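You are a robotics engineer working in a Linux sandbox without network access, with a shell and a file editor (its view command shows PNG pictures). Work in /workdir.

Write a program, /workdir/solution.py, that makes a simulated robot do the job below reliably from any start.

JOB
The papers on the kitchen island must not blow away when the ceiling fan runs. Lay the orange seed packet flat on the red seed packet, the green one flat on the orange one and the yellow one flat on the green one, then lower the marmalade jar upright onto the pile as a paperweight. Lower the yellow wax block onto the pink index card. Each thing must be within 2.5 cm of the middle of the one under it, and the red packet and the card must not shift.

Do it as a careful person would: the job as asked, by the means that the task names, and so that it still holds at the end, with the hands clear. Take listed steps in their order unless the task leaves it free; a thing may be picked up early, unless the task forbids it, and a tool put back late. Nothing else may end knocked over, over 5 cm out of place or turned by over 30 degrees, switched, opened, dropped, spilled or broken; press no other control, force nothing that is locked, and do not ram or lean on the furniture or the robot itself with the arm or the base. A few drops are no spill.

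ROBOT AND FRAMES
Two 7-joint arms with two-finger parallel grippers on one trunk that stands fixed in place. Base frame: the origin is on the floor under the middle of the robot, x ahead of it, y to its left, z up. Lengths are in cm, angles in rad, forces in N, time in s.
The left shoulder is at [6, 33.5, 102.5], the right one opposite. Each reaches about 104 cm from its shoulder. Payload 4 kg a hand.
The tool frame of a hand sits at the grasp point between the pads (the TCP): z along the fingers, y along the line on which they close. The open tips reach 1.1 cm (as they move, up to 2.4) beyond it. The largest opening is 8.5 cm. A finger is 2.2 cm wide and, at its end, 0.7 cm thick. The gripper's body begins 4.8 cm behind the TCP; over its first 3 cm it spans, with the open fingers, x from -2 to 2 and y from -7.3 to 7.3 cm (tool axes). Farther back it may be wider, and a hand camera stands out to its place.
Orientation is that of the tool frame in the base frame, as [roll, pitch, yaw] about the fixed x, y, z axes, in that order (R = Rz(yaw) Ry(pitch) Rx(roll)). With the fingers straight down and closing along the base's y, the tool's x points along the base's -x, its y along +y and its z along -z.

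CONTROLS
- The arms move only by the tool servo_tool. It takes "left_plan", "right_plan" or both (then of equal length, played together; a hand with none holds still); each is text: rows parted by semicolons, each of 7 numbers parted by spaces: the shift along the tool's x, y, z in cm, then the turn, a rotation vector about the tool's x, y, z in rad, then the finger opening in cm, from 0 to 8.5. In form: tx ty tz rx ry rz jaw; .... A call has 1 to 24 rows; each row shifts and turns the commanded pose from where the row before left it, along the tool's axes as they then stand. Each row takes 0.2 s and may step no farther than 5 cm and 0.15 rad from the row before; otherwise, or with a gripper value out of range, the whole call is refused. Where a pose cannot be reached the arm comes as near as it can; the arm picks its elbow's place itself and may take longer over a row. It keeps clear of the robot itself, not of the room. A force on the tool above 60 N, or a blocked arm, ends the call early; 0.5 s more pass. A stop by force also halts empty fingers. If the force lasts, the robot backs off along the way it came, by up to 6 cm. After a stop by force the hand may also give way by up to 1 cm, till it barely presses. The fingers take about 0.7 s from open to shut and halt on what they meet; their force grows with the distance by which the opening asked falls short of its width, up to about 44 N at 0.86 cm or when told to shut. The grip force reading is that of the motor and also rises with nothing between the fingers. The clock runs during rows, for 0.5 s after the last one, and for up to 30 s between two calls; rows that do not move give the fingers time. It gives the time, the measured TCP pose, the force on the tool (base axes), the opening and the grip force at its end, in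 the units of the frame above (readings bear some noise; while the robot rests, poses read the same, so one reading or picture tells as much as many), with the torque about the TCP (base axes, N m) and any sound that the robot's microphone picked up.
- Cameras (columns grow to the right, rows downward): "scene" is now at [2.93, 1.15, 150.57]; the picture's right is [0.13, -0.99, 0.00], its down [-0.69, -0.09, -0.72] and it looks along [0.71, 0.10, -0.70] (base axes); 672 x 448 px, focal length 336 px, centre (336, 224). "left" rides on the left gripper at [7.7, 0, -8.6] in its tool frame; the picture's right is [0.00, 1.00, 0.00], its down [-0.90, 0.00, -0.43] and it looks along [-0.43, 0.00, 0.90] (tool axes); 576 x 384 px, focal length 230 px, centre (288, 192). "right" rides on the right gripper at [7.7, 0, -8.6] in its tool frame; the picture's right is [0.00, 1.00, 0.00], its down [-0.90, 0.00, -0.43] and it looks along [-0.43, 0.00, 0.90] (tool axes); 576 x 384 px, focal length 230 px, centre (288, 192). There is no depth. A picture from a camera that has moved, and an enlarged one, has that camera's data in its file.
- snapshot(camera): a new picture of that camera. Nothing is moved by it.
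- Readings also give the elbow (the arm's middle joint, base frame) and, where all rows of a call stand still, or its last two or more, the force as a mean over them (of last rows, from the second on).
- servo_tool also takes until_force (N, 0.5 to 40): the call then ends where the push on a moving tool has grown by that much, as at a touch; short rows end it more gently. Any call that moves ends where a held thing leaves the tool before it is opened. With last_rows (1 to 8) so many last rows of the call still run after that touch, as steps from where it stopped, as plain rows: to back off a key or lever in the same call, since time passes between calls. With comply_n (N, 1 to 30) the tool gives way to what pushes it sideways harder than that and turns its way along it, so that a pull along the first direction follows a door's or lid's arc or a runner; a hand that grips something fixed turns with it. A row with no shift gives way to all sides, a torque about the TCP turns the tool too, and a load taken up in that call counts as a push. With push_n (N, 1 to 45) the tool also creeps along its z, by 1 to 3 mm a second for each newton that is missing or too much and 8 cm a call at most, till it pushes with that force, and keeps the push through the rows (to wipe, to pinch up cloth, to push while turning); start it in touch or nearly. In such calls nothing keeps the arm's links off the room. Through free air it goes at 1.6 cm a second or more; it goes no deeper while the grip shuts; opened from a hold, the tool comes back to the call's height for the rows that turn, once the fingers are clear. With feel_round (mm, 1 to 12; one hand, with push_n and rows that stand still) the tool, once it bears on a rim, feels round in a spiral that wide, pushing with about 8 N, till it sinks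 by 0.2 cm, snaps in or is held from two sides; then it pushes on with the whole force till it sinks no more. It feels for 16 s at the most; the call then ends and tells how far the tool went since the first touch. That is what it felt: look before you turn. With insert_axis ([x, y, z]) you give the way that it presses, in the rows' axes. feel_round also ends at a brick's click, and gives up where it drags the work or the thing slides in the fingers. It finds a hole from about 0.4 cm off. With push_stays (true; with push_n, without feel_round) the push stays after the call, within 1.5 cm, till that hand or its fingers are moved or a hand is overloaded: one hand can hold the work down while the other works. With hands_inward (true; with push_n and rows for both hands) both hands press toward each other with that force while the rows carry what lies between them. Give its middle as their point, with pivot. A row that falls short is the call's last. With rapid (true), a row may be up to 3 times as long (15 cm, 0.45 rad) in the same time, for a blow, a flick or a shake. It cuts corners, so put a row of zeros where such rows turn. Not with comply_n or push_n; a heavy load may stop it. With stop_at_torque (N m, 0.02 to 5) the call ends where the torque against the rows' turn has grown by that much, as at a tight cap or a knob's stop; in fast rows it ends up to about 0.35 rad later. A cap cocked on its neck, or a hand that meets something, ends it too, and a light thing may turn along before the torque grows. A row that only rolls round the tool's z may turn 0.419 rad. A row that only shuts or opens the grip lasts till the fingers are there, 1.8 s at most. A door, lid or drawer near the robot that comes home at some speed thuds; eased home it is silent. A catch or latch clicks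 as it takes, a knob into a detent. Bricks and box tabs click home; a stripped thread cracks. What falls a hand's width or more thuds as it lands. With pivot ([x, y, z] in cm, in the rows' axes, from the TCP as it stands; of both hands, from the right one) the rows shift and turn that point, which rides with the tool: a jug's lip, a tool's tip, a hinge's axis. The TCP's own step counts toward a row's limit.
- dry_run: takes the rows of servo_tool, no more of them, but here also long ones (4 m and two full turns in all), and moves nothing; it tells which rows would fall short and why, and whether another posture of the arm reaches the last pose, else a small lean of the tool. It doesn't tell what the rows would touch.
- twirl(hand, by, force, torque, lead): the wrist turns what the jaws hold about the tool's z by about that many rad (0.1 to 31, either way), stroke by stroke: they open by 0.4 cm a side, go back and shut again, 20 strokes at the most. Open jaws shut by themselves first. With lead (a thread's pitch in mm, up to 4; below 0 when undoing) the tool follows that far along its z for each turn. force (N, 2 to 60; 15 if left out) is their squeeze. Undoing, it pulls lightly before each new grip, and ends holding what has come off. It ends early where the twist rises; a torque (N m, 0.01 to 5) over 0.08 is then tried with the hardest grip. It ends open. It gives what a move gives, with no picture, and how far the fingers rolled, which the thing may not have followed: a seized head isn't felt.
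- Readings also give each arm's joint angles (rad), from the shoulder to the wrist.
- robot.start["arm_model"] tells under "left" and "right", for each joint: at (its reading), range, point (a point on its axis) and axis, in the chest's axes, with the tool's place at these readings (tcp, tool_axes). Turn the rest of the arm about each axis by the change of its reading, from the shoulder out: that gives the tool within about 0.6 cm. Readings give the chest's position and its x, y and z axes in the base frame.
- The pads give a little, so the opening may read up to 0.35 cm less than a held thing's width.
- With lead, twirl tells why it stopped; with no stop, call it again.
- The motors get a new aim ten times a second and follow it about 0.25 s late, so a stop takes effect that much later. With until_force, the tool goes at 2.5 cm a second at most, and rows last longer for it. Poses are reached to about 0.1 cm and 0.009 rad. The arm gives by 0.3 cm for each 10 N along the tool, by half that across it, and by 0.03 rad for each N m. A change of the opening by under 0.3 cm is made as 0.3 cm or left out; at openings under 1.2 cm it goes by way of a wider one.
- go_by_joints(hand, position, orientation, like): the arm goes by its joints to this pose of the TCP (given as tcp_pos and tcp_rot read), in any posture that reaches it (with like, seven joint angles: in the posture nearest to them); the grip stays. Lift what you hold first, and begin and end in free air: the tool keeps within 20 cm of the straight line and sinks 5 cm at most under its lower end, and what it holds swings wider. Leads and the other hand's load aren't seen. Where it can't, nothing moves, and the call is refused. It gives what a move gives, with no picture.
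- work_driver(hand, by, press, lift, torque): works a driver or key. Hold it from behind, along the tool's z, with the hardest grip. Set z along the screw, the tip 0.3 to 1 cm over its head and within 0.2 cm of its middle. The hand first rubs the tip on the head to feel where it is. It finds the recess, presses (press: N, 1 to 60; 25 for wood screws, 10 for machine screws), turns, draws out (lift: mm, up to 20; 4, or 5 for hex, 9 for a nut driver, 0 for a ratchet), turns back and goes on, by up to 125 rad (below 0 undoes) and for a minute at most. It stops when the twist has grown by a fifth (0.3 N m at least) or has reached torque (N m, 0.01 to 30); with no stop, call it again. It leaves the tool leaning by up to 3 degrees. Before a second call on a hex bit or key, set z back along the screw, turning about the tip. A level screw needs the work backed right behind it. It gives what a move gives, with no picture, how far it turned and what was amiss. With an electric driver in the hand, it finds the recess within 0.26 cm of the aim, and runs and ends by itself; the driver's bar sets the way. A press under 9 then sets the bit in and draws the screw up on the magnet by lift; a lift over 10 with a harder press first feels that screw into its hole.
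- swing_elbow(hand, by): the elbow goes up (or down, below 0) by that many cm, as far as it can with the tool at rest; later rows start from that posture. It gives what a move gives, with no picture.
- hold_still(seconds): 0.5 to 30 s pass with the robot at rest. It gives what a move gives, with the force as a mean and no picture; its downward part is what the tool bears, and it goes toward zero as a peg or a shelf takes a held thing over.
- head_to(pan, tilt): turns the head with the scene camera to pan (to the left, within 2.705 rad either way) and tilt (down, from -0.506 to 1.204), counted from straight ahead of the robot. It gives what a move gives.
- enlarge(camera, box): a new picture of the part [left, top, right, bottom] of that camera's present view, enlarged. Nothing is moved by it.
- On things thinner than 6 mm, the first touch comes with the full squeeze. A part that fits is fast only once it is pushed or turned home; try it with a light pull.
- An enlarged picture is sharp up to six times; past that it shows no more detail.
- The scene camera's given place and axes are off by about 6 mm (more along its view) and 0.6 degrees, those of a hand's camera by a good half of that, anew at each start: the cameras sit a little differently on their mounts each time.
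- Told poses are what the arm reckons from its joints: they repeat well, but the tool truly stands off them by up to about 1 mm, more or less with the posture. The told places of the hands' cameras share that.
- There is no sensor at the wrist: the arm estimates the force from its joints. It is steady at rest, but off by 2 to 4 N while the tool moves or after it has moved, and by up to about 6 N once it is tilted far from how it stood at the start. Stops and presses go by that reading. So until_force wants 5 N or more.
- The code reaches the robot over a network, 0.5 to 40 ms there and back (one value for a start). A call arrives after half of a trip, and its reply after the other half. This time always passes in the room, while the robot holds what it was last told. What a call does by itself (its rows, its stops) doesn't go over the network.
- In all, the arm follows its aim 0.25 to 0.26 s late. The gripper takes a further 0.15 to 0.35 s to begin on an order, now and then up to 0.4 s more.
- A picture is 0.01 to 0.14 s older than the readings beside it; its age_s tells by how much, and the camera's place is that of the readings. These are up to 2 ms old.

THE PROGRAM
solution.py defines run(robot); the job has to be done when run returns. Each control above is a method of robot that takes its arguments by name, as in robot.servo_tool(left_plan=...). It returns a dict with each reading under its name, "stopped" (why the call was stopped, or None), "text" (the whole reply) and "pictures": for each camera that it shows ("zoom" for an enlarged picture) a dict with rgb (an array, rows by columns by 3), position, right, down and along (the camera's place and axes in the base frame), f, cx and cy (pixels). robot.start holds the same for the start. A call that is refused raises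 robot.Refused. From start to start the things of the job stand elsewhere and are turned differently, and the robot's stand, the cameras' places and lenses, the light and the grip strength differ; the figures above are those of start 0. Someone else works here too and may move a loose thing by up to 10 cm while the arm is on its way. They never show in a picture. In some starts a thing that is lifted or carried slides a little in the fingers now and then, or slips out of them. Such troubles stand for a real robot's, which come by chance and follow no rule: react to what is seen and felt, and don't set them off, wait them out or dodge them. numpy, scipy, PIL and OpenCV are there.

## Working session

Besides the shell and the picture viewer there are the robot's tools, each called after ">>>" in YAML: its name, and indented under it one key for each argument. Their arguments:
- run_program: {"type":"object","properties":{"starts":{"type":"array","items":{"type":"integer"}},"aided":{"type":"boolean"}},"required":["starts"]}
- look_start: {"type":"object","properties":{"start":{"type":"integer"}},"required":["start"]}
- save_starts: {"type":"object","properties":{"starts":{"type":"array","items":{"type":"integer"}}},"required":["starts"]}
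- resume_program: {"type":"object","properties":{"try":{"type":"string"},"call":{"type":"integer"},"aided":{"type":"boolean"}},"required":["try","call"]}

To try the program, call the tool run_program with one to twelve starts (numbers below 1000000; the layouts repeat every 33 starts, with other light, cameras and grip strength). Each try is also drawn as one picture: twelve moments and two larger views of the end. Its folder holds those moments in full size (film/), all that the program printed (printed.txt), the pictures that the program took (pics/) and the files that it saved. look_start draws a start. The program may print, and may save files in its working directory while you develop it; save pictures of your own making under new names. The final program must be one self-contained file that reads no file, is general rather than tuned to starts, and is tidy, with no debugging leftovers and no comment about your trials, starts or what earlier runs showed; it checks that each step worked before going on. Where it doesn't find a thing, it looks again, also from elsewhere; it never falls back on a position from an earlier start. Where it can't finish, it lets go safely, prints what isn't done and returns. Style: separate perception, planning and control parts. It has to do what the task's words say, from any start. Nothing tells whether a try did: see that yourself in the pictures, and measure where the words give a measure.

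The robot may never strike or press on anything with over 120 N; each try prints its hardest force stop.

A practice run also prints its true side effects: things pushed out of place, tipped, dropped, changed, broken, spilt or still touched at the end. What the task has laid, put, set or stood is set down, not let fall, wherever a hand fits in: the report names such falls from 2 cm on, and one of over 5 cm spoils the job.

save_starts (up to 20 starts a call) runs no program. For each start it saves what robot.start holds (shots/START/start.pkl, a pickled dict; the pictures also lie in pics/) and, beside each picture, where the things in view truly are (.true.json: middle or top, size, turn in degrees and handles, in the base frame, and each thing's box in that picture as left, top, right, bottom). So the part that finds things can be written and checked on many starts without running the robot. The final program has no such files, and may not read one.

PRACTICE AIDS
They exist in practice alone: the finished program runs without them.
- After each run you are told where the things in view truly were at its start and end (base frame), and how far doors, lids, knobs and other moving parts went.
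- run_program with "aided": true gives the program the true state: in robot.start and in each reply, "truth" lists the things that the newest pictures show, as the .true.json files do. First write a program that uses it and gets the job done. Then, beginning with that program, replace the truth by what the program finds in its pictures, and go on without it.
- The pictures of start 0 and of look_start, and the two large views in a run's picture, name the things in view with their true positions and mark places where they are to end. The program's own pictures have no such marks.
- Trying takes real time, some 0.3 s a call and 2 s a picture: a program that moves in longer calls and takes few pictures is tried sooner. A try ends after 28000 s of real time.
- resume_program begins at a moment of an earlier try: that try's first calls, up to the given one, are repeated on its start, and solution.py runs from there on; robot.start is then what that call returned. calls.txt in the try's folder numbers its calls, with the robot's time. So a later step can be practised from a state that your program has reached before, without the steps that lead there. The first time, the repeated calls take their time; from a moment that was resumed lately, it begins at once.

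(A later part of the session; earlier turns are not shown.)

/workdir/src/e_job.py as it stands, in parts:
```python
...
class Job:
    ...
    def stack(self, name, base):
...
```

View /workdir/runs/007_start12/film.png

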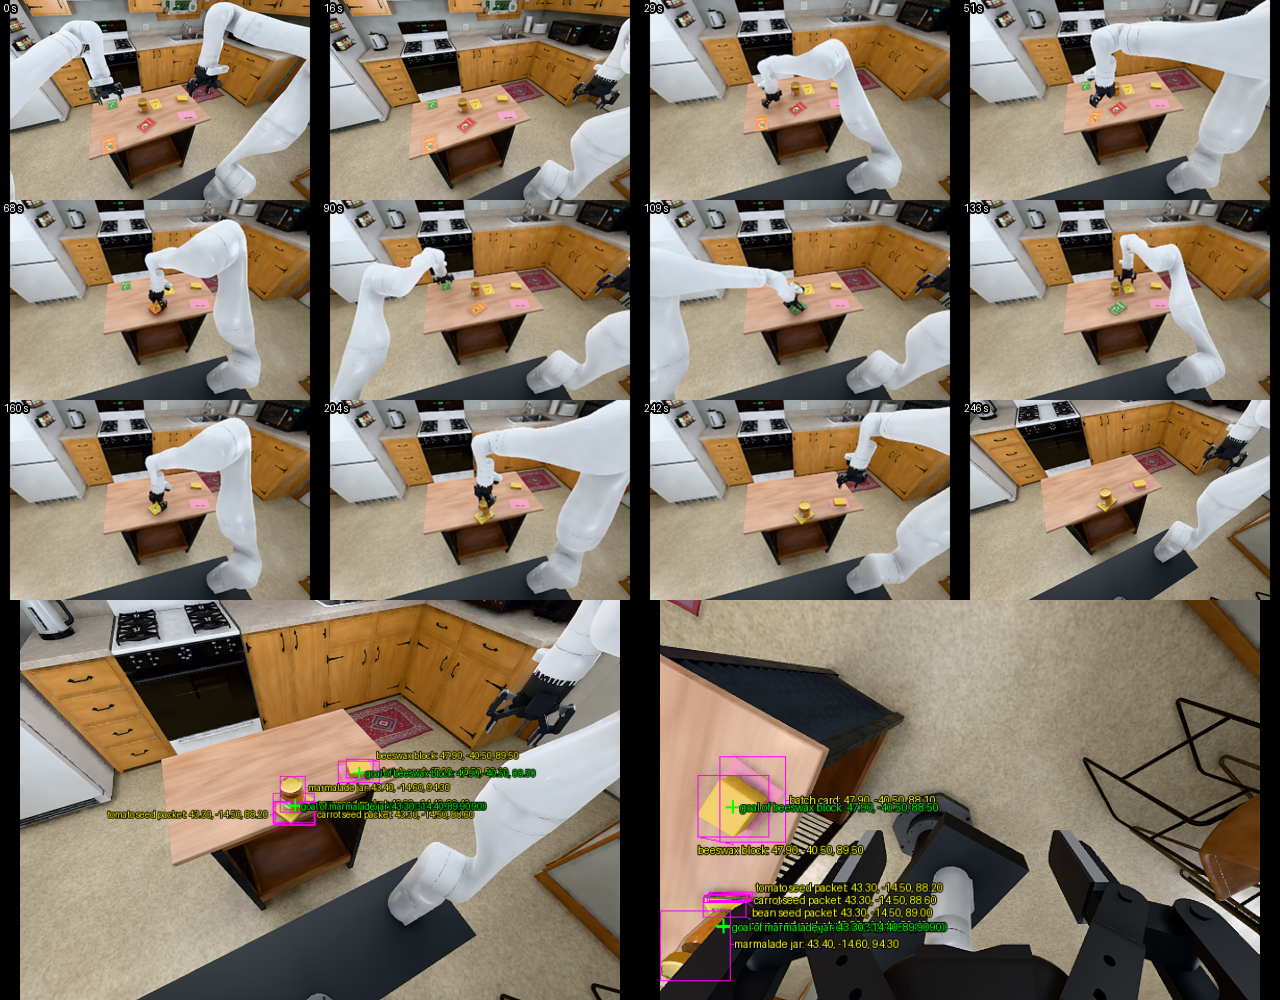

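```bash
cd /workdir; cut -c1-190 runs/007_start1/printed.txt | sed -n 118,145p; for r in runs/007* runs/006*; do echo $r $(grep "set_jaws 5.0" $r/printed.txt | head -1 | sed 's/.*w /w /') $(grep "set_jaws 6.8" $r/printed.txt | head -1 | sed 's/.*w /w /') $(grep feel_top $r/printed.txt); done; python3 - <<'E'
import pickle
L=pickle.load(open('runs/007_start1/log.pkl','rb'))
for k in (25,26,27,28):
    print(k,L[k]['cam'],L[k]['pose']['right'],[ (t['name'],t['centre'],t['yaw']) for t in L[k]['read']['truth'] if t['name'] in('beeswax block','batch card','marmalade jar')])
E
```

```text
Setback: the fingers met something on the way down to the wax block
 172.7 follow 1 r (59.62 -35.79 6.15 h-24 t0) err [-0.03  0.02  0.09] F [-1.9, -1.9, -1.7] w 8.48 g 0
 174.1 follow 1 r (54.36 -35.57 18.01 h-2 t13) err [-0.09  0.08 -0.02] F [0.3, -1.1, -0.6] w 8.48 g 0
 174.8 follow 1 r (54.34 -35.57 18.01 h-2 t13) err [-0.02  0.05 -0.01] F [-0.1, -1.4, 1.0] w 8.48 g 0
 174.8 look #27 r ['gre', 'ind', 'mar', 'ora', 'red', 'wax', 'yel']
 174.8 follow 1 r (54.34 -35.57 18.01 h-2 t13) err [-0.02  0.05 -0.01] F [-0.1, -1.4, 1.0] w 8.48 g 0
 174.8 look #28 r ['gre', 'ind', 'mar', 'ora', 'red', 'wax', 'yel']
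 176.7 follow 1 r (59.60 -35.80 5.68 h-24 t10) err [ 0.02 -0.03 -0.  ] F [-1.0, -2.4, 1.1] w 8.48 g 0
 176.7 look #29 r ['gre', 'ind', 'mar', 'ora', 'red', 'wax', 'yel']
 176.7 can_follow True 
 176.7 line_up wax block (59.60 -35.80 2.68 h-24 t10) cost 0.9
 177.5 follow 1 r (59.60 -35.80 5.68 h-24 t10) err [ 0.01 -0.03  0.01] F [-1.2, -2.2, 1.0] w 8.48 g 0
 179.6 feel_down False low 2.68 r (59.60 -35.80 2.68 h-24 t10) err [-0.08  0.    0.02] F [0.0, -1.7, 2.2] w 8.48 g 0
 181.7 set_jaws 4.4 r (59.60 -35.80 2.68 h-24 t10) err [-0.05 -0.02 -0.  ] F [-1.2, -1.5, 3.0] w 5.61 g 35
 183.0 follow 1 r (59.60 -35.80 4.88 h-24 t10) err [-0.03 -0.04 -0.04] F [0.1, -1.6, -1.8] w 5.61 g 35
 183.0 look #30 r ['gre', 'ind', 'mar', 'ora', 'red', 'wax', 'yel']
 183.0 watch_load wax block off [ 0.05 -0.04] turn 0 drop 2.63
 186.8 follow 2 r (70.24 -33.35 6.04 h-89 t10) err [-0.05  0.01 -0.07] F [-3.9, -0.7, -0.3] w 5.61 g 35
 186.8 look #31 r ['gre', 'ind', 'mar', 'ora', 'red', 'wax', 'yel']
 186.8 watch_load wax block off [ 0.16 -0.09] turn -0 drop 2.66
 187.8 follow 1 r (70.29 -33.24 6.04 h-89 t10) err [-0.03  0.01 -0.02] F [-2.2, -2.3, 0.8] w 5.61 g 35
 188.9 feel_down False low 4.87 r (70.29 -33.24 4.87 h-89 t10) err [-0.03  0.07 -0.01] F [-0.5, 0.0, 1.0] w 5.61 g 34
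 192.8 feel_down True low 1.67 r (70.23 -33.14 2.89 h-89 t10) err [0. 0. 0.] F [-0.5, -1.0, 5.8] w 5.61 g 34
 194.7 set_jaws 8.5 r (70.23 -33.14 2.89 h-89 t10) err [0. 0. 0.] F [0.2, -1.1, 4.7] w 8.51 g 0
 195.6 follow 1 r (70.23 -33.14 5.54 h-89 t10) err [ 0.01 -0.01 -0.04] F [0.7, -1.9, -0.9] w 8.51 g 0
 198.7 follow 1 r (62.55 -33.18 18.01 h0 t21) err [ 0.02 -0.03  0.07] F [0.1, -2.2, 0.1] w 8.51 g 0
 199.4 follow 1 r (62.48 -33.32 18.01 h0 t21) err [-0.01 -0.01  0.03] F [-0.6, -1.9, -1.4] w 8.51 g 0
 199.4 look #32 r ['gre', 'ind', 'mar', 'ora', 'red', 'wax', 'yel']
runs/007_start1 w 6.63 g 35 w 7.49 g 27 33.1 feel_top 88.01
runs/007_start11 w 6.64 g 42 w 7.48 g 37 29.9 feel_top 87.99
runs/007_start12 w 6.81 g 23 w 7.47 g 22 29.7 feel_top 87.82
runs/007_start14 w 6.56 g 41 w 7.52 g 31 29.5 feel_top 88.03
runs/007_start2 w 6.64 g 43 w 7.49 g 42 30.7 feel_top 88.15
runs/007_start20 w 6.68 g 35 w 7.48 g 34 29.2 feel_top 88.00
runs/007_start25 w 6.51 g 24 w 7.47 g 25 28.8 feel_top 88.03
runs/007_start28 w 6.75 g 40 w 7.48 g 39 29.5 feel_top 88.07
runs/007_start3 w 6.55 g 44 w 7.48 g 42 28.6 feel_top 87.96
runs/007_start4 w 6.81 g 40 w 7.47 g 31 30.1 feel_top 88.05
runs/007_start6 w 6.53 g 34 w 7.47 g 33 29.6 feel_top 88.00
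runs/007_start9 w 6.71 g 38 w 7.49 g 37 29.4 feel_top 88.01
runs/006_start0 w 6.80 g 44 w 7.49 g 26 30.0 feel_top 87.99
runs/006_start30 w 6.65 g 30 w 7.49 g 29 28.9 feel_top 88.09
25 right [ 5.43421357e+01 -3.55743827e+01  1.06011077e+02 -4.28841397e-02
  2.32494366e-01] [('marmalade jar', [58.3, 18.6, 94.3], -3.0), ('beeswax block', [59.6, -35.8, 89.3], -24.0), ('batch card', [70.2, -33.4, 88.1], 91.0)]
26 right [ 59.6        -35.8         93.51907693  -0.41887902   0.        ] [('marmalade jar', [58.3, 18.6, 94.3], -3.0), ('beeswax block', [59.6, -35.8, 89.3], -24.0), ('batch card', [70.2, -33.4, 88.1], 91.0)]
27 right [ 5.43421357e+01 -3.55743827e+01  1.06011077e+02 -4.28841397e-02
  2.32494366e-01] [('marmalade jar', [58.3, 18.6, 94.3], -3.0), ('beeswax block', [59.6, -35.8, 89.3], -24.0), ('batch card', [70.2, -33.4, 88.1], 91.0)]
28 right [ 5.43421357e+01 -3.55743827e+01  1.06011077e+02 -4.28841397e-02
  2.32494366e-01] [('marmalade jar', [58.3, 18.6, 94.3], -3.0), ('beeswax block', [59.6, -35.8, 89.3], -24.0), ('batch card', [70.2, -33.4, 88.1], 91.0)]
```

```bash
cd /workdir; grep -h "feel_down" runs/007*/printed.txt | awk '{print}' | cut -c1-150 | grep -E "low (0\.|1\.[0-3]|-)" | head -120 | awk '{print $3,$5,$6,$9,$11,$13,$14,$15,$16,$17,$18,$19,$20}' | column -t | head -90
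```

```text
bash: column: command not found
```

```bash
cd /workdir; cat mont.py; ls shots/0 shots/0/pics; cat shots/0/pics/*scene.true.json | head -c 1500; python3 - <<'E'
import pickle,cv2,numpy as np
L=pickle.load(open('runs/007_start12/log.pkl','rb'))
print(L[2]['pic'],L[2]['box'],L[5]['pic'])
ims=[cv2.resize(cv2.imdecode(L[k]['png'],1)[...,::-1],(576,384)) for k in (2,3,6,7,12,26,29,30,36)]
cv2.imwrite('tmp/m.png',np.vstack([np.hstack(ims[i:i+3]) for i in (0,3,6)]))
E
```

```text
import sys,cv2,numpy as np
def mont(files,out,cols=3,scale=1.0):
    ims=[cv2.imread(f) if isinstance(f,str) else f for f in files]
    h=max(i.shape[0] for i in ims); w=max(i.shape[1] for i in ims)
    rows=(len(ims)+cols-1)//cols
    M=np.zeros((rows*h,cols*w,3),np.uint8)
    for k,i in enumerate(ims):
        M[k//cols*h:k//cols*h+i.shape[0],k%cols*w:k%cols*w+i.shape[1]]=i
        if isinstance(files[k],str): cv2.putText(M,files[k][-34:],(k%cols*w+3,k//cols*h+14),0,0.45,(0,255,0),1)
    if scale!=1: M=cv2.resize(M,None,fx=scale,fy=scale,interpolation=cv2.INTER_AREA if scale<1 else cv2.INTER_CUBIC)
    cv2.imwrite(out,M)
if __name__=='__main__':
    mont(sys.argv[4:],sys.argv[1],int(sys.argv[2]),float(sys.argv[3]))
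shots/0:
pics
start.pkl

shots/0/pics:
000_left.json
000_left.png
000_left.true.json
000_right.json
000_right.png
000_right.true.json
000_scene.json
000_scene.png
000_scene.true.json
{"time_s": 0.0, "things": [{"name": "carrot seed packet", "centre": [58.0, 21.4, 88.2], "size": [7.5, 11.0, 0.4], "yaw": -90.0, "tilt": 0, "foot_top_z": [88.0, 88.4], "box": [263, 221, 303, 256]}, {"name": "tomato seed packet", "centre": [82.9, -1.1, 88.2], "size": [7.5, 11.0, 0.4], "yaw": 104.0, "tilt": 0, "foot_top_z": [88.0, 88.4], "box": [363, 173, 394, 198]}, {"name": "bean seed packet", "centre": [84.0, 20.3, 88.2], "size": [7.5, 11.0, 0.4], "yaw": -90.0, "tilt": 0, "foot_top_z": [88.0, 88.4], "box": [292, 165, 323, 189]}, {"name": "corn seed packet", "centre": [81.6, -22.1, 88.2], "size": [7.5, 11.0, 0.4], "yaw": -90.0, "tilt": 0, "foot_top_z": [88.0, 88.4]}, {"name": "marmalade jar", "centre": [90.0, 32.8, 92.7], "size": [6.8, 6.5, 9.5], "yaw": -55.0, "tilt": 0, "foot_top_z": [88.0, 97.5], "box": [259, 132, 284, 168]}, {"name": "beeswax block", "centre": [62.2, -16.3, 89.3], "size": [8.0, 5.6, 2.6], "yaw": -168.0, "tilt": 0, "foot_top_z": [88.0, 90.6], "box": [422, 226, 452, 254]}, {"name": "batch card", "centre": [58.9, 9.2, 88.1], "size": [12.7, 7.6, 0.2], "yaw": -140.0, "tilt": 0, "foot_top_z": [88.0, 88.2], "box": [307, 220, 359, 264]}]}{'position': array([  2.52,  -1.91, 150.13]), 'right': array([-0.2293, -0.9734,  0.    ]), 'down': array([-0.7154,  0.1685, -0.6781]), 'along': array([ 0.66  , -0.1555, -0.735 ]), 'f': 494.1, 'cx': 322.9, 'cy': 201.6, 'age_s': 0.1} [np.float64(163.97972817481158), np.float64(137.2237936357998), np.float64(523.8665136547141), np.float64(335.1340580607658)] {'position': array([ 43.54,  10.15, 116.5 ]), 'right': array([ 7.554e-01, -6.552e-01,  3.000e-04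]), 'down': array([-0.6495, -0.7487,  0.1326]), 'along': array([-0.0867, -0.1003, -0.9912]), 'f': 230.0, 'cx': 288.0, 'cy': 192.0, 'age_s': 0.119}
```

View /workdir/tmp/m.png

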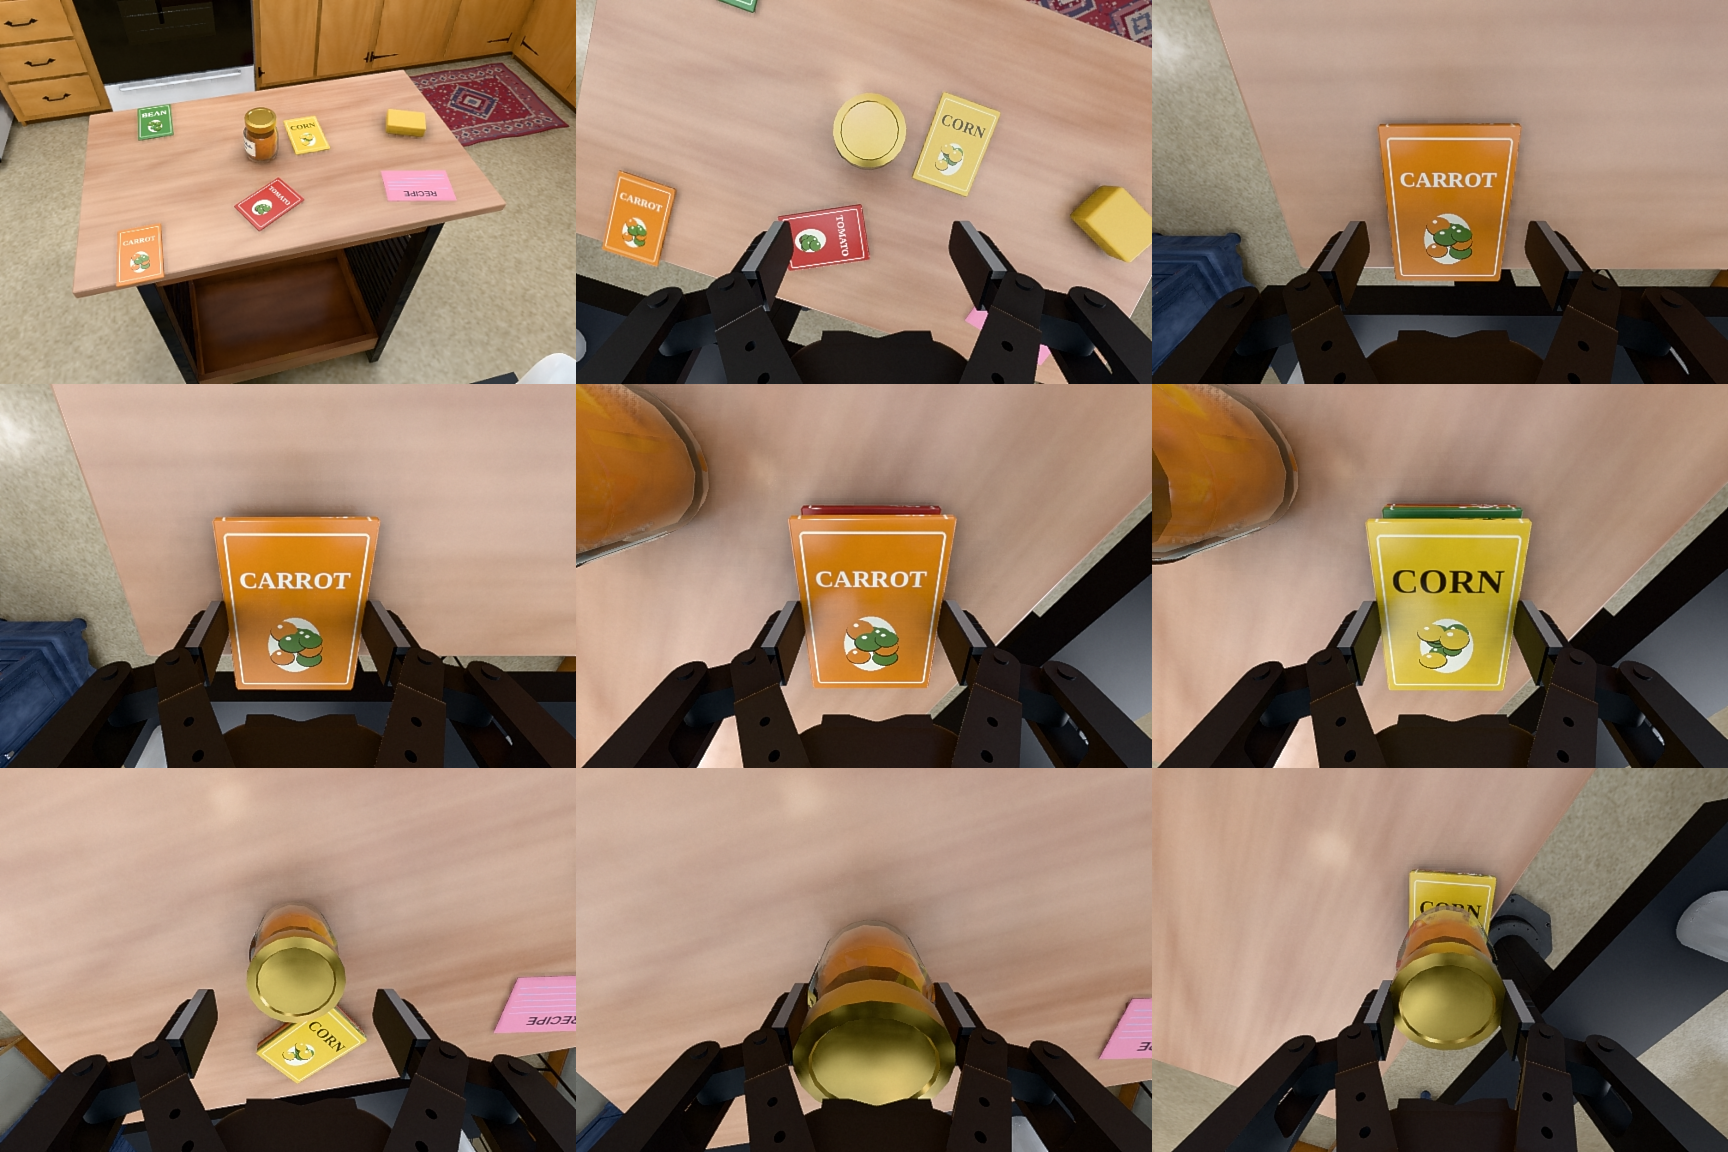

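```bash
cd /workdir; nproc; python3 -c "import matplotlib; print(matplotlib.__version__)"; cat > data.py <<'E'
import pickle,glob,json,cv2,numpy as np,os
NAMES={'carrot seed packet':'orange packet','tomato seed packet':'red packet','bean seed packet':'green packet','corn seed packet':'yellow packet','marmalade jar':'marmalade jar','beeswax block':'wax block','batch card':'index card'}
def frames(pattern='runs/00[67]*'):
    for r in sorted(glob.glob(pattern)):
        L=pickle.load(open(r+'/log.pkl','rb'))
        for k,e in enumerate(L):
            e['run']=os.path.basename(r); e['k']=k
            e['pic']=dict(e['pic'],rgb=cv2.imdecode(e['png'],1))
            yield e
def proj(p,P):
    D=np.asarray(P,float)-p['position']
    return np.stack([D@p['right'],D@p['down']],-1)/(D@p['along'])[...,None]*p['f']+[p['cx'],p['cy']],D@p['along']
E
cat > tmp/col.py <<'E'
import sys; sys.path.insert(0,'.')
from data import *
out=[]
for e in frames():
    p=e['pic']; rgb=p['rgb']; H,W=rgb.shape[:2]
    lab=np.zeros((H,W),np.uint8)
    T={NAMES[t['name']]:t for t in e['read']['truth'] if t['name'] in NAMES}
    def poly(P,v,shrink=0):
        uv,d=proj(p,P)
        if d.min()<1: return
        cv2.fillConvexPoly(lab,cv2.convexHull(uv.clip(-5000,5000).astype(np.int32)),v)
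    c=e['world']['corners']
    if c is None: continue
    g=np.array([[x,y] for x in np.arange(c[0,0]+5,c[2,0]-7,2) for y in np.arange(c[0,1]+5,c[2,1]-7,2)])
    for q in g: poly([[q[0]+a,q[1]+b,88] for a in(0,2) for b in (0,2)],1)
    ids={'red packet':2,'orange packet':3,'green packet':4,'yellow packet':5,'index card':6,'wax block':7,'marmalade jar':8}
    for n,t in sorted(T.items(),key=lambda x:x[1]['foot_top_z'][1]):
        a=np.radians(t['yaw']); R=np.array([[np.cos(a),-np.sin(a)],[np.sin(a),np.cos(a)]])
        z0,z1=t['foot_top_z']
        for grow,v in((1.0,0),(-0.5,ids[n])):
            if n=='marmalade jar':
                th=np.arange(0,6.3,.2); C=np.column_stack([np.cos(th),np.sin(th)])
                poly([[*(t['centre'][:2]+q*(3.4+grow)),z] for q in C for z in(z0+.5,z1-1.5)],v)
                if v:
                    poly([[*(t['centre'][:2]+q*3.5),z] for q in C for z in(z1-2,z1)],0)
                    poly([[*(t['centre'][:2]+q*2.5),z] for q in C for z in(z1-.8,z1)],9)
            else:
                s=np.array(t['size'][:2])/2+grow
                poly([[*(t['centre'][:2]+R@(s*[i,j])),z] for i in(-1,1) for j in(-1,1) for z in(z0,z1)],v)
    if e['cam']!='scene': lab[215:]=np.where((rgb[215:].max(2)<75),0,lab[215:])
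    sm=cv2.GaussianBlur(rgb,(0,0),0.8)
    rec={'id':(e['run'],e['k'],e['cam'])}
    for v in range(1,10):
        px=sm[lab==v]
        if len(px)>60: rec[v]=px[np.random.choice(len(px),min(len(px),300),replace=False)]
    out.append(rec)
pickle.dump(out,open('tmp/col.pkl','wb')); print(len(out))
E
python3 tmp/col.py
```

```text
2
469Traceback (most recent call last):
  File "<string>", line 1, in <module>
    import matplotlib; print(matplotlib.__version__)
    ^^^^^^^^^^^^^^^^^
ModuleNotFoundError: No module named 'matplotlib'
```

```bash
cd /workdir; cat > tmp/sc.py <<'E'
import pickle,numpy as np,cv2
D=pickle.load(open('tmp/col.pkl','rb'))
cols={1:(150,150,150),2:(0,0,255),3:(0,140,255),4:(0,170,0),5:(0,230,230),6:(255,100,255),7:(255,150,0),8:(0,60,120),9:(0,0,0)}
def feat(px,t):
    q=np.log((px+12.)/(t+12.))
    return (q[:,0]-q[:,1]),( (q[:,0]+q[:,1])/2-q[:,2]),q.mean(1)
ims=[]
tabs=[]
for sel in ([1,2,3,4,5,6],[1,3,5,7,8,9]):
  im=np.full((800,800,3),255,np.uint8)
  pts=[]
  for r in D:
    if 1 not in r: continue
    t=np.median(r[1],0); tabs.append(t)
    for v in sel:
        if v in r:
            px=r[v][:40].astype(float); px=px[px.max(1)>60]
            a,b,l=feat(px,t)
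            pts+= [(x,y,v) for x,y in zip(a,b)]
  np.random.shuffle(pts)
  for x,y,v in pts:
    X,Y=int(400+x*300),int(600-y*300)
    if 0<=X<800 and 0<=Y<800: im[Y,X]=cols[v]
  for g in np.arange(-1,2.1,.5):
    cv2.line(im,(0,int(600-g*300)),(800,int(600-g*300)),(220,220,220)); cv2.line(im,(int(400+g*300),0),(int(400+g*300),800),(220,220,220))
  ims.append(im)
cv2.imwrite('tmp/m.png',np.hstack(ims))
tabs=np.array(tabs); print(np.percentile(tabs,[0,2,25,50,75,98,100],axis=0))
q=np.log(tabs+12); print(np.percentile(np.column_stack([q[:,0]-q[:,1],(q[:,0]+q[:,1])/2-q[:,2]]),[0,2,25,50,75,98,100],axis=0).round(3))
E
python3 tmp/sc.py
```

```text
[[123.   88.   61. ]
 [149.  107.   81.5]
 [190.  150.5 125. ]
 [205.5 164.  138. ]
 [224.  176.  148.5]
 [254.  200.  169. ]
 [254.  209.  181. ]]
[[0.149 0.17 ]
 [0.162 0.187]
 [0.206 0.237]
 [0.224 0.287]
 [0.26  0.331]
 [0.305 0.419]
 [0.345 0.465]]
```

View /workdir/tmp/m.png

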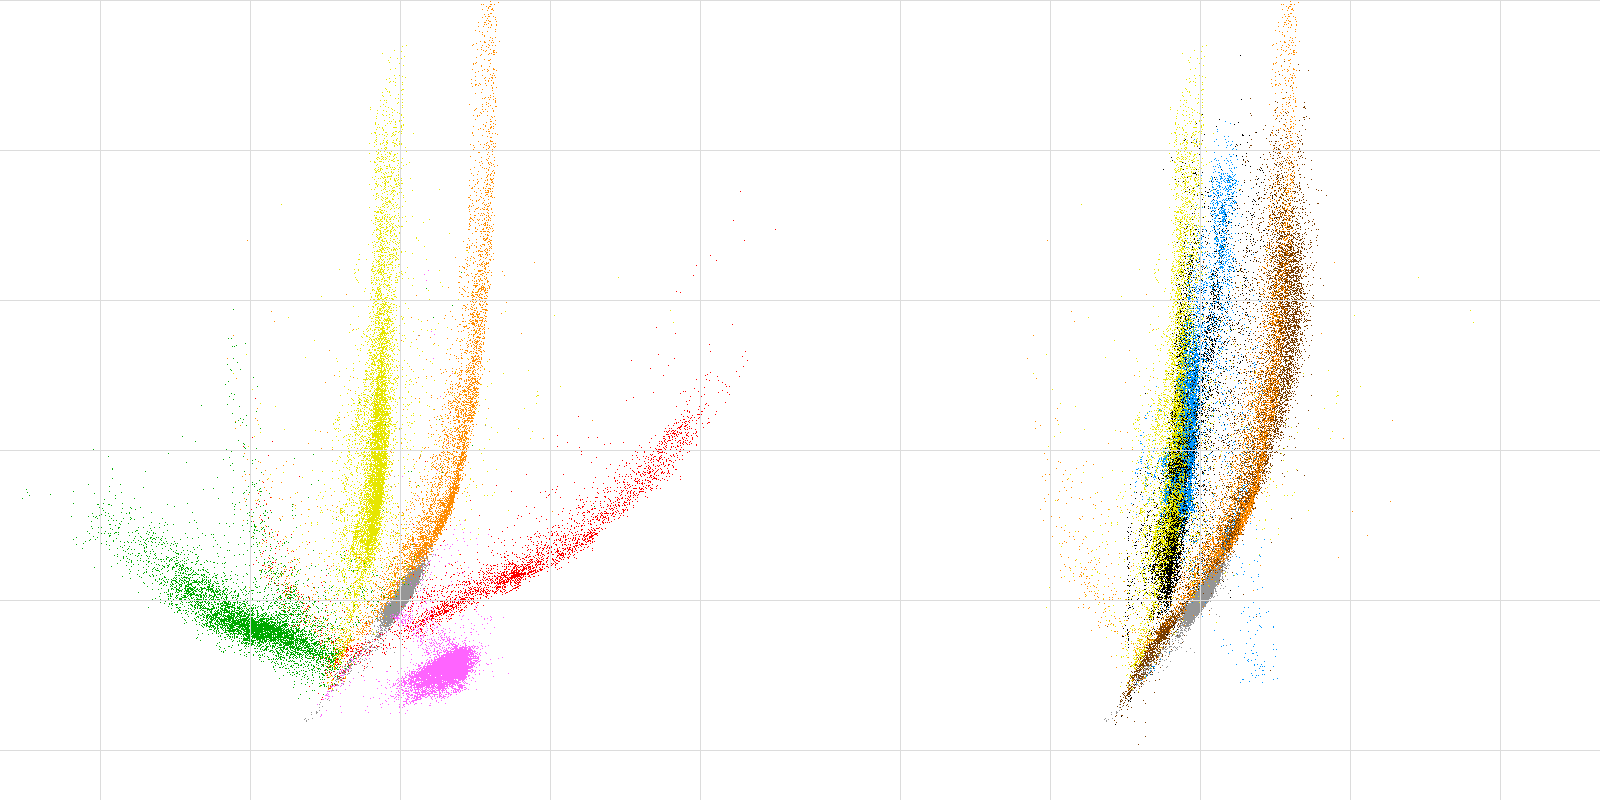

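```bash
cd /workdir; cat > tmp/sc2.py <<'E'
import pickle,numpy as np,cv2
np.set_printoptions(precision=2,suppress=True,linewidth=170)
D=pickle.load(open('tmp/col.pkl','rb'))
nm={1:'wood',2:'red',3:'orange',4:'green',5:'yellow',6:'card',7:'block',8:'body',9:'lid'}
for v in nm:
    M=[];ids=[];A=[]
    for r in D:
        if 1 in r and v in r:
            t=np.median(r[1],0); px=(r[v]/t*[205,164,138]).astype(np.float32); px=px[px.max(1)>60]
            if len(px)<50: continue
            h=cv2.cvtColor(px[None]/255,cv2.COLOR_RGB2HSV)[0]; h[:,0]=(h[:,0]+90)%360-90
            M.append(np.median(h,0)); ids.append(r['id']); A.append(h)
    M=np.array(M);A=np.vstack(A)
    print(nm[v],len(M))
    for k,n in enumerate('HSV'): print('  ',n,'med',np.percentile(M[:,k],[0,1,5,50,95,99,100]),'px',np.percentile(A[:,k],[1,5,25,50,75,95,99]))
    print('   low sat',[ids[i][:2] for i in np.argsort(M[:,1])[:6]])
E
python3 tmp/sc2.py
```

```text
wood 469
   H med [21.53 22.24 22.6  23.47 24.34 24.67 26.02] px [19.55 21.26 22.61 23.44 24.2  25.4  27.39]
   S med [0.27 0.31 0.32 0.33 0.33 0.33 0.35] px [0.16 0.28 0.31 0.33 0.35 0.39 0.43]
   V med [0.8 0.8 0.8 0.8 0.8 0.8 0.8] px [0.47 0.71 0.78 0.8  0.82 0.86 0.91]
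   low sat [('007_start28', 12), ('007_start11', 12), ('007_start28', 16), ('007_start12', 15), ('007_start25', 28), ('007_start9', 12)]
red 92
   H med [ 1.16  1.68  2.57  4.52  7.19 10.17 11.  ] px [ 0.36  1.59  3.39  5.02  7.53 81.47 96.29]
   S med [0.34 0.38 0.41 0.57 0.75 0.8  0.84] px [0.04 0.13 0.41 0.53 0.69 0.81 0.87]
   V med [0.58 0.65 0.7  0.78 0.85 0.86 0.88] px [0.44 0.56 0.74 0.79 0.83 0.94 1.03]
   low sat [('007_start11', 14), ('007_start25', 2), ('007_start11', 9), ('007_start3', 14), ('007_start3', 9), ('007_start3', 19)]
orange 152
   H med [24.33 24.56 24.81 28.88 33.23 34.38 34.71] px [23.29 24.39 26.22 29.1  32.01 52.54 88.46]
   S med [0.42 0.43 0.47 0.65 0.84 0.9  0.91] px [0.11 0.26 0.47 0.59 0.75 0.93 0.98]
   V med [0.69 0.73 0.78 0.86 0.98 1.02 1.05] px [0.42 0.59 0.8  0.86 0.92 0.99 1.06]
   low sat [('006_start0', 11), ('006_start0', 10), ('006_start0', 9), ('006_start0', 12), ('007_start28', 9), ('007_start6', 10)]
green 195
   H med [ 24.13  86.47 100.55 112.73 121.41 124.1  129.43] px [ 25.18  69.28 103.24 112.04 117.13 124.38 139.35]
   S med [0.23 0.24 0.25 0.32 0.48 0.56 0.6 ] px [0.06 0.12 0.24 0.3  0.39 0.59 0.72]
   V med [0.43 0.45 0.48 0.61 0.71 0.8  0.88] px [0.36 0.43 0.57 0.63 0.7  0.87 1.02]
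   low sat [('006_start0', 10), ('007_start20', 8), ('007_start20', 30), ('007_start1', 10), ('006_start0', 16), ('007_start3', 14)]
yellow 256
   H med [39.23 41.5  43.52 46.73 52.38 56.09 59.85] px [25.07 41.48 44.77 46.78 49.06 56.06 78.88]
   S med [0.28 0.37 0.44 0.59 0.8  0.86 0.87] px [0.09 0.29 0.47 0.57 0.69 0.87 0.92]
   V med [0.46 0.53 0.74 0.87 1.   1.02 1.05] px [0.41 0.59 0.8  0.87 0.93 1.01 1.05]
   low sat [('006_start30', 5), ('007_start20', 20), ('007_start6', 29), ('007_start6', 15), ('007_start28', 27), ('006_start0', 20)]
card 271
   H med [-42.87 -40.51 -32.56 -19.84 -14.18  12.86  22.22] px [-44.6  -34.76 -25.1  -20.35 -16.89  -5.94  22.97]
   S med [0.12 0.22 0.26 0.33 0.36 0.38 0.42] px [0.14 0.24 0.29 0.32 0.34 0.37 0.42]
   V med [0.57 0.62 0.78 0.89 1.   1.03 1.04] px [0.38 0.58 0.82 0.88 0.94 1.01 1.04]
   low sat [('007_start12', 8), ('007_start12', 9), ('007_start12', 18), ('007_start2', 6), ('007_start2', 18), ('007_start6', 10)]
block 208
   H med [26.55 34.87 40.04 43.87 48.13 54.62 58.4 ] px [11.16 31.79 41.83 43.62 45.37 48.5  54.5 ]
   S med [0.48 0.5  0.51 0.62 0.85 0.89 0.9 ] px [0.33 0.48 0.55 0.63 0.72 0.88 0.92]
   V med [0.5  0.54 0.61 0.86 1.01 1.06 1.17] px [0.43 0.56 0.75 0.86 0.91 1.01 1.08]
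   low sat [('007_start20', 2), ('007_start20', 31), ('007_start28', 40), ('007_start14', 16), ('007_start6', 31), ('007_start20', 32)]
body 217
   H med [24.94 25.33 26.17 29.39 35.8  38.04 60.23] px [ 19.82  24.83  27.11  29.46  32.33  42.97 210.76]
   S med [0.1  0.14 0.24 0.76 0.88 0.9  0.9 ] px [0.02 0.1  0.51 0.74 0.84 0.91 0.94]
   V med [0.39 0.42 0.51 0.65 0.83 0.88 1.  ] px [0.33 0.41 0.56 0.64 0.73 0.9  1.06]
   low sat [('007_start2', 4), ('007_start25', 11), ('007_start4', 16), ('007_start25', 12), ('007_start4', 17), ('007_start25', 6)]
lid 215
   H med [38.48 38.95 40.57 44.32 49.11 55.13 64.24] px [25.16 36.83 42.01 44.09 46.04 49.6  61.58]
   S med [0.29 0.33 0.36 0.54 0.8  0.86 0.91] px [0.24 0.32 0.42 0.54 0.65 0.86 0.92]
   V med [0.39 0.52 0.57 0.85 1.   1.08 1.09] px [0.35 0.49 0.66 0.83 0.91 1.02 1.1 ]
   low sat [('007_start6', 3), ('007_start6', 20), ('007_start6', 15), ('007_start28', 5), ('007_start28', 32), ('007_start14', 33)]
```

```bash
cd /workdir; cat > tmp/show.py <<'E'
import sys,pickle,cv2,numpy as np
ims=[]
for a in sys.argv[1:]:
    r,k=a.split(':'); e=pickle.load(open(f'runs/{r}/log.pkl','rb'))[int(k)]
    im=np.ascontiguousarray(cv2.resize(cv2.imdecode(e['png'],1)[...,::-1],(576,384))); cv2.putText(im,a,(3,14),0,0.5,(0,255,0),1); ims.append(im)
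while len(ims)%3: ims.append(ims[0]*0)
cv2.imwrite('tmp/m.png',np.vstack([np.hstack(ims[i:i+3]) for i in range(0,len(ims),3)]))
E
python3 tmp/show.py 006_start0:11 007_start28:9 007_start6:10 007_start11:14 007_start25:2 006_start30:5 007_start20:20 007_start6:20 007_start28:12
```

```text
(no output)
```

View /workdir/tmp/m.png

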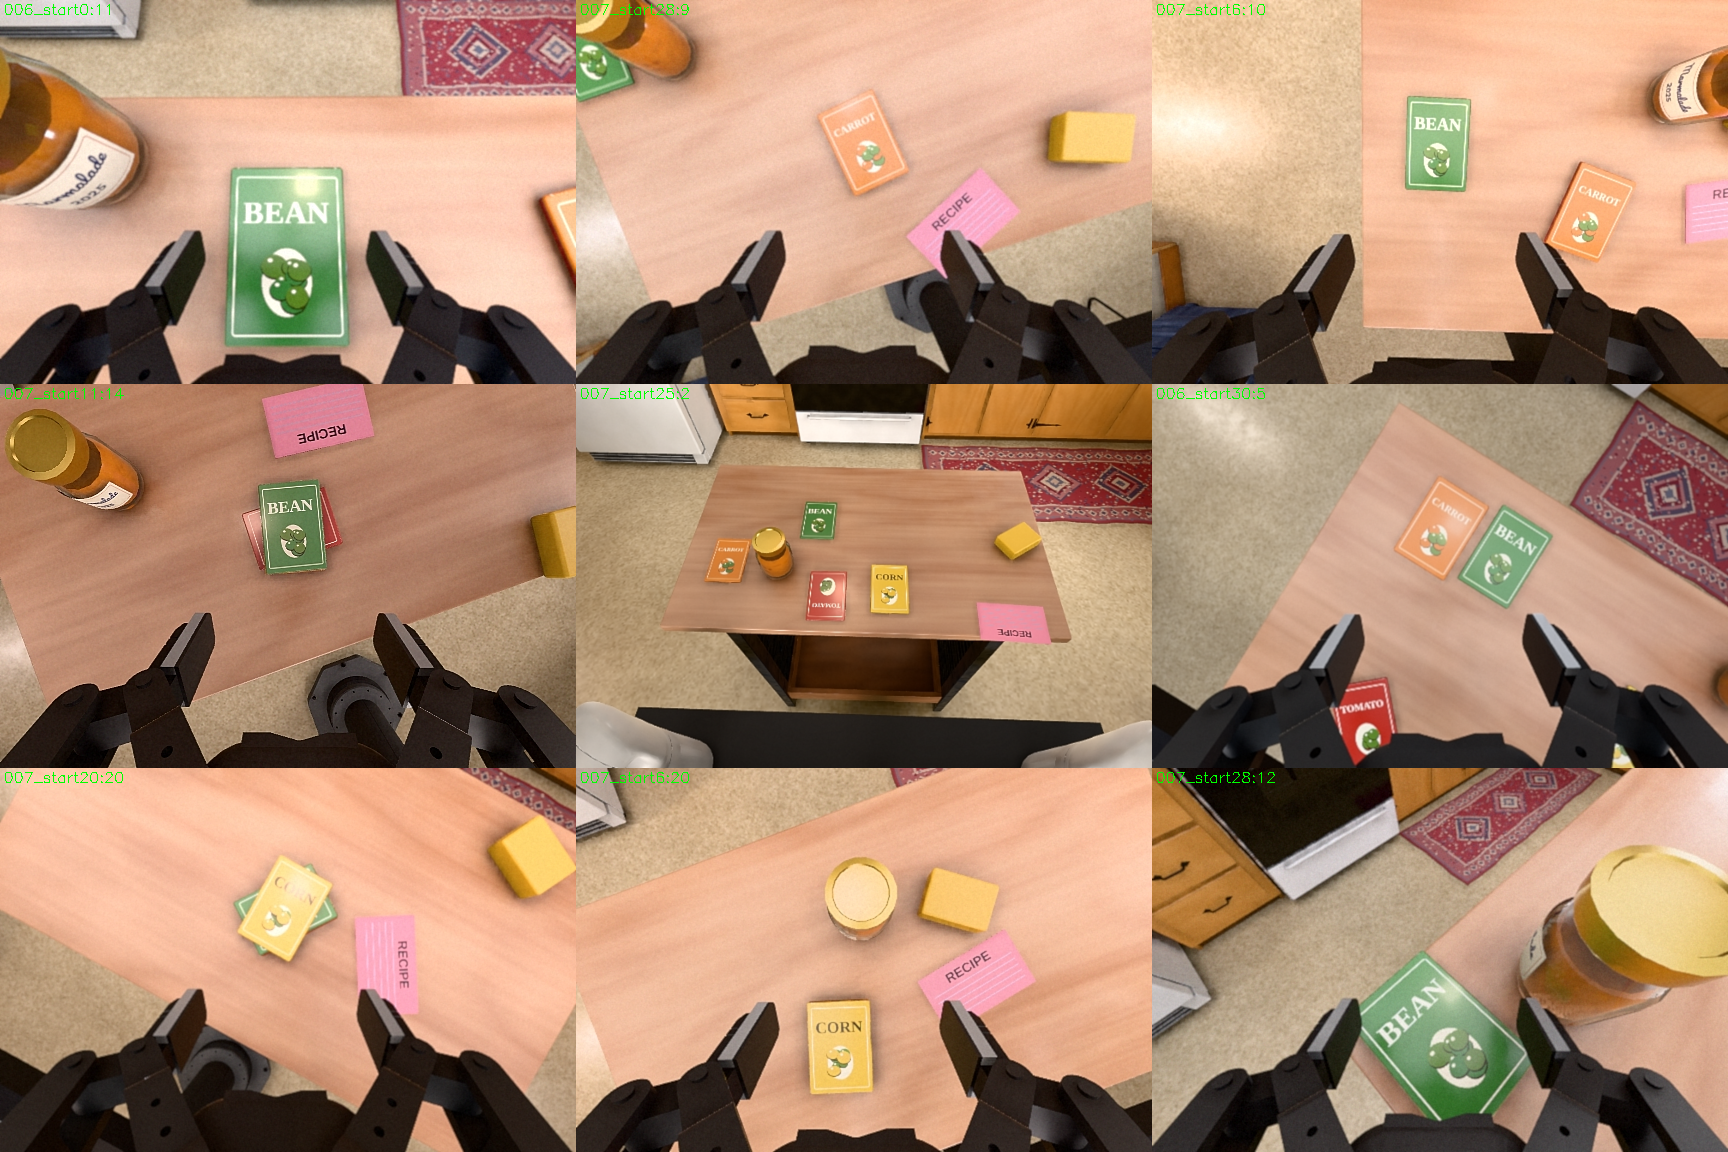

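```bash
cd /workdir; cp -r src src_old; cat > tmp/raw.py <<'E'
import sys; sys.path.insert(0,'.')
import pickle,numpy as np,cv2,glob
np.set_printoptions(precision=2,suppress=True,linewidth=170)
D=pickle.load(open('tmp/col.pkl','rb'))
for cam in (('scene',),('left','right')):
    t=np.array([np.median(r[1],0) for r in D if 1 in r and r['id'][2] in cam],np.float32)
    h=cv2.cvtColor(t[None]/255,cv2.COLOR_RGB2HSV)[0]; print(cam,np.percentile(h,[0,5,50,95,100],axis=0).T)
for v in (1,3,2,5,9):
    M=[];A=[]
    for r in D:
        if 1 in r and v in r:
            t=np.median(r[1],0); px=(r[v]/t*[205,164,138]).astype(np.float32); px=px[px.max(1)>60]
            if len(px)<50: continue
            c=(px.max(1)-px.min(1))/255; M.append(np.percentile(c,[50,95])); A.append(c)
    print(v,np.percentile(M,[0,1,5,50,95,99,100],axis=0).T)
# scene pictures of the saved starts: wood and floor
W=[];F=[]
for s in range(40):
    st=pickle.load(open(f'shots/{s}/start.pkl','rb')); p=st['pictures']['scene']
    h=cv2.cvtColor(cv2.GaussianBlur(p['rgb'],(0,0),1.5).astype(np.float32)/255,cv2.COLOR_RGB2HSV)
    m=(h[...,1]>.15)&(h[...,1]<.52)&(h[...,2]>.35); m[:130]=0
    H=np.histogram(h[...,0][m],np.arange(0,61,2))[0]
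    print(s,round(p['f']),''.join(str(min(9,int(x/1200))) if x>1200 else '.' for x in H),end=' | ' if s%3<2 else '\n')
E
python3 tmp/raw.py
```

```text
('scene',) [[21.32 21.51 23.05 24.69 25.  ]
 [ 0.33  0.34  0.39  0.44  0.45]
 [ 0.61  0.62  0.85  0.93  0.94]]
('left', 'right') [[17.81 19.72 22.56 25.45 27.06]
 [ 0.23  0.26  0.34  0.44  0.5 ]
 [ 0.48  0.62  0.8   0.98  1.  ]]
1 [[0.22 0.24 0.25 0.26 0.27 0.28 0.3 ]
 [0.27 0.27 0.28 0.29 0.31 0.34 0.37]]
3 [[0.34 0.36 0.39 0.55 0.7  0.79 0.83]
 [0.37 0.4  0.47 0.71 0.86 0.99 1.01]]
2 [[0.28 0.29 0.33 0.43 0.55 0.57 0.57]
 [0.38 0.39 0.4  0.55 0.67 0.69 0.7 ]]
5 [[0.2  0.3  0.37 0.51 0.68 0.76 0.77]
 [0.36 0.36 0.43 0.62 0.83 0.88 0.92]]
9 [[0.25 0.27 0.31 0.42 0.54 0.58 0.6 ]
 [0.34 0.38 0.39 0.47 0.59 0.63 0.66]]
0 336 .........592...2996........... | 1 271 ...........92....4992......... | 2 316 ..........293....118851.......
3 342 1.........791..1999........... | 4 304 ..........491...999........... | 5 275 ...........74.1..1898.........
6 307 ...........9514999............ | 7 254 .......99951599............... | 8 252 .........153.13998............
9 270 ..1.......29113999............ | 10 295 .........193...599............ | 11 268 ..........16.13599............
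12 265 ...........781....2993........ | 13 296 ..........591..1998........... | 14 254 ...1......29111499............
15 340 ..........991...3992.......... | 16 296 1.11........84...1999......... | 17 268 ...........81...13991.........
18 322 1.........492...2997.......... | 19 264 ..........292.11799........... | 20 333 ...........2911.299...........
21 310 ...........9711399............ | 22 312 ...........8922199............ | 23 291 ...........191.1599...........
24 313 .........793..13994........... | 25 290 ...........89232991........... | 26 327 .........594....3993..........
27 342 .........394.11499............ | 28 270 ..........7513999............. | 29 326 ...........93113991...........
30 256 ..........7711..799........... | 31 291 ........39922597.............. | 32 324 11.......198.12999............
33 253 ..........38..114993.......... | 34 266 ...........8313999............ | 35 267 ........3831.1999.............
36 285 ............96...1999......... | 37 314 ..1........97.129998.......... | 38 253 ...........271.129999.........
39 337 ...1.......9912599............ | 
```

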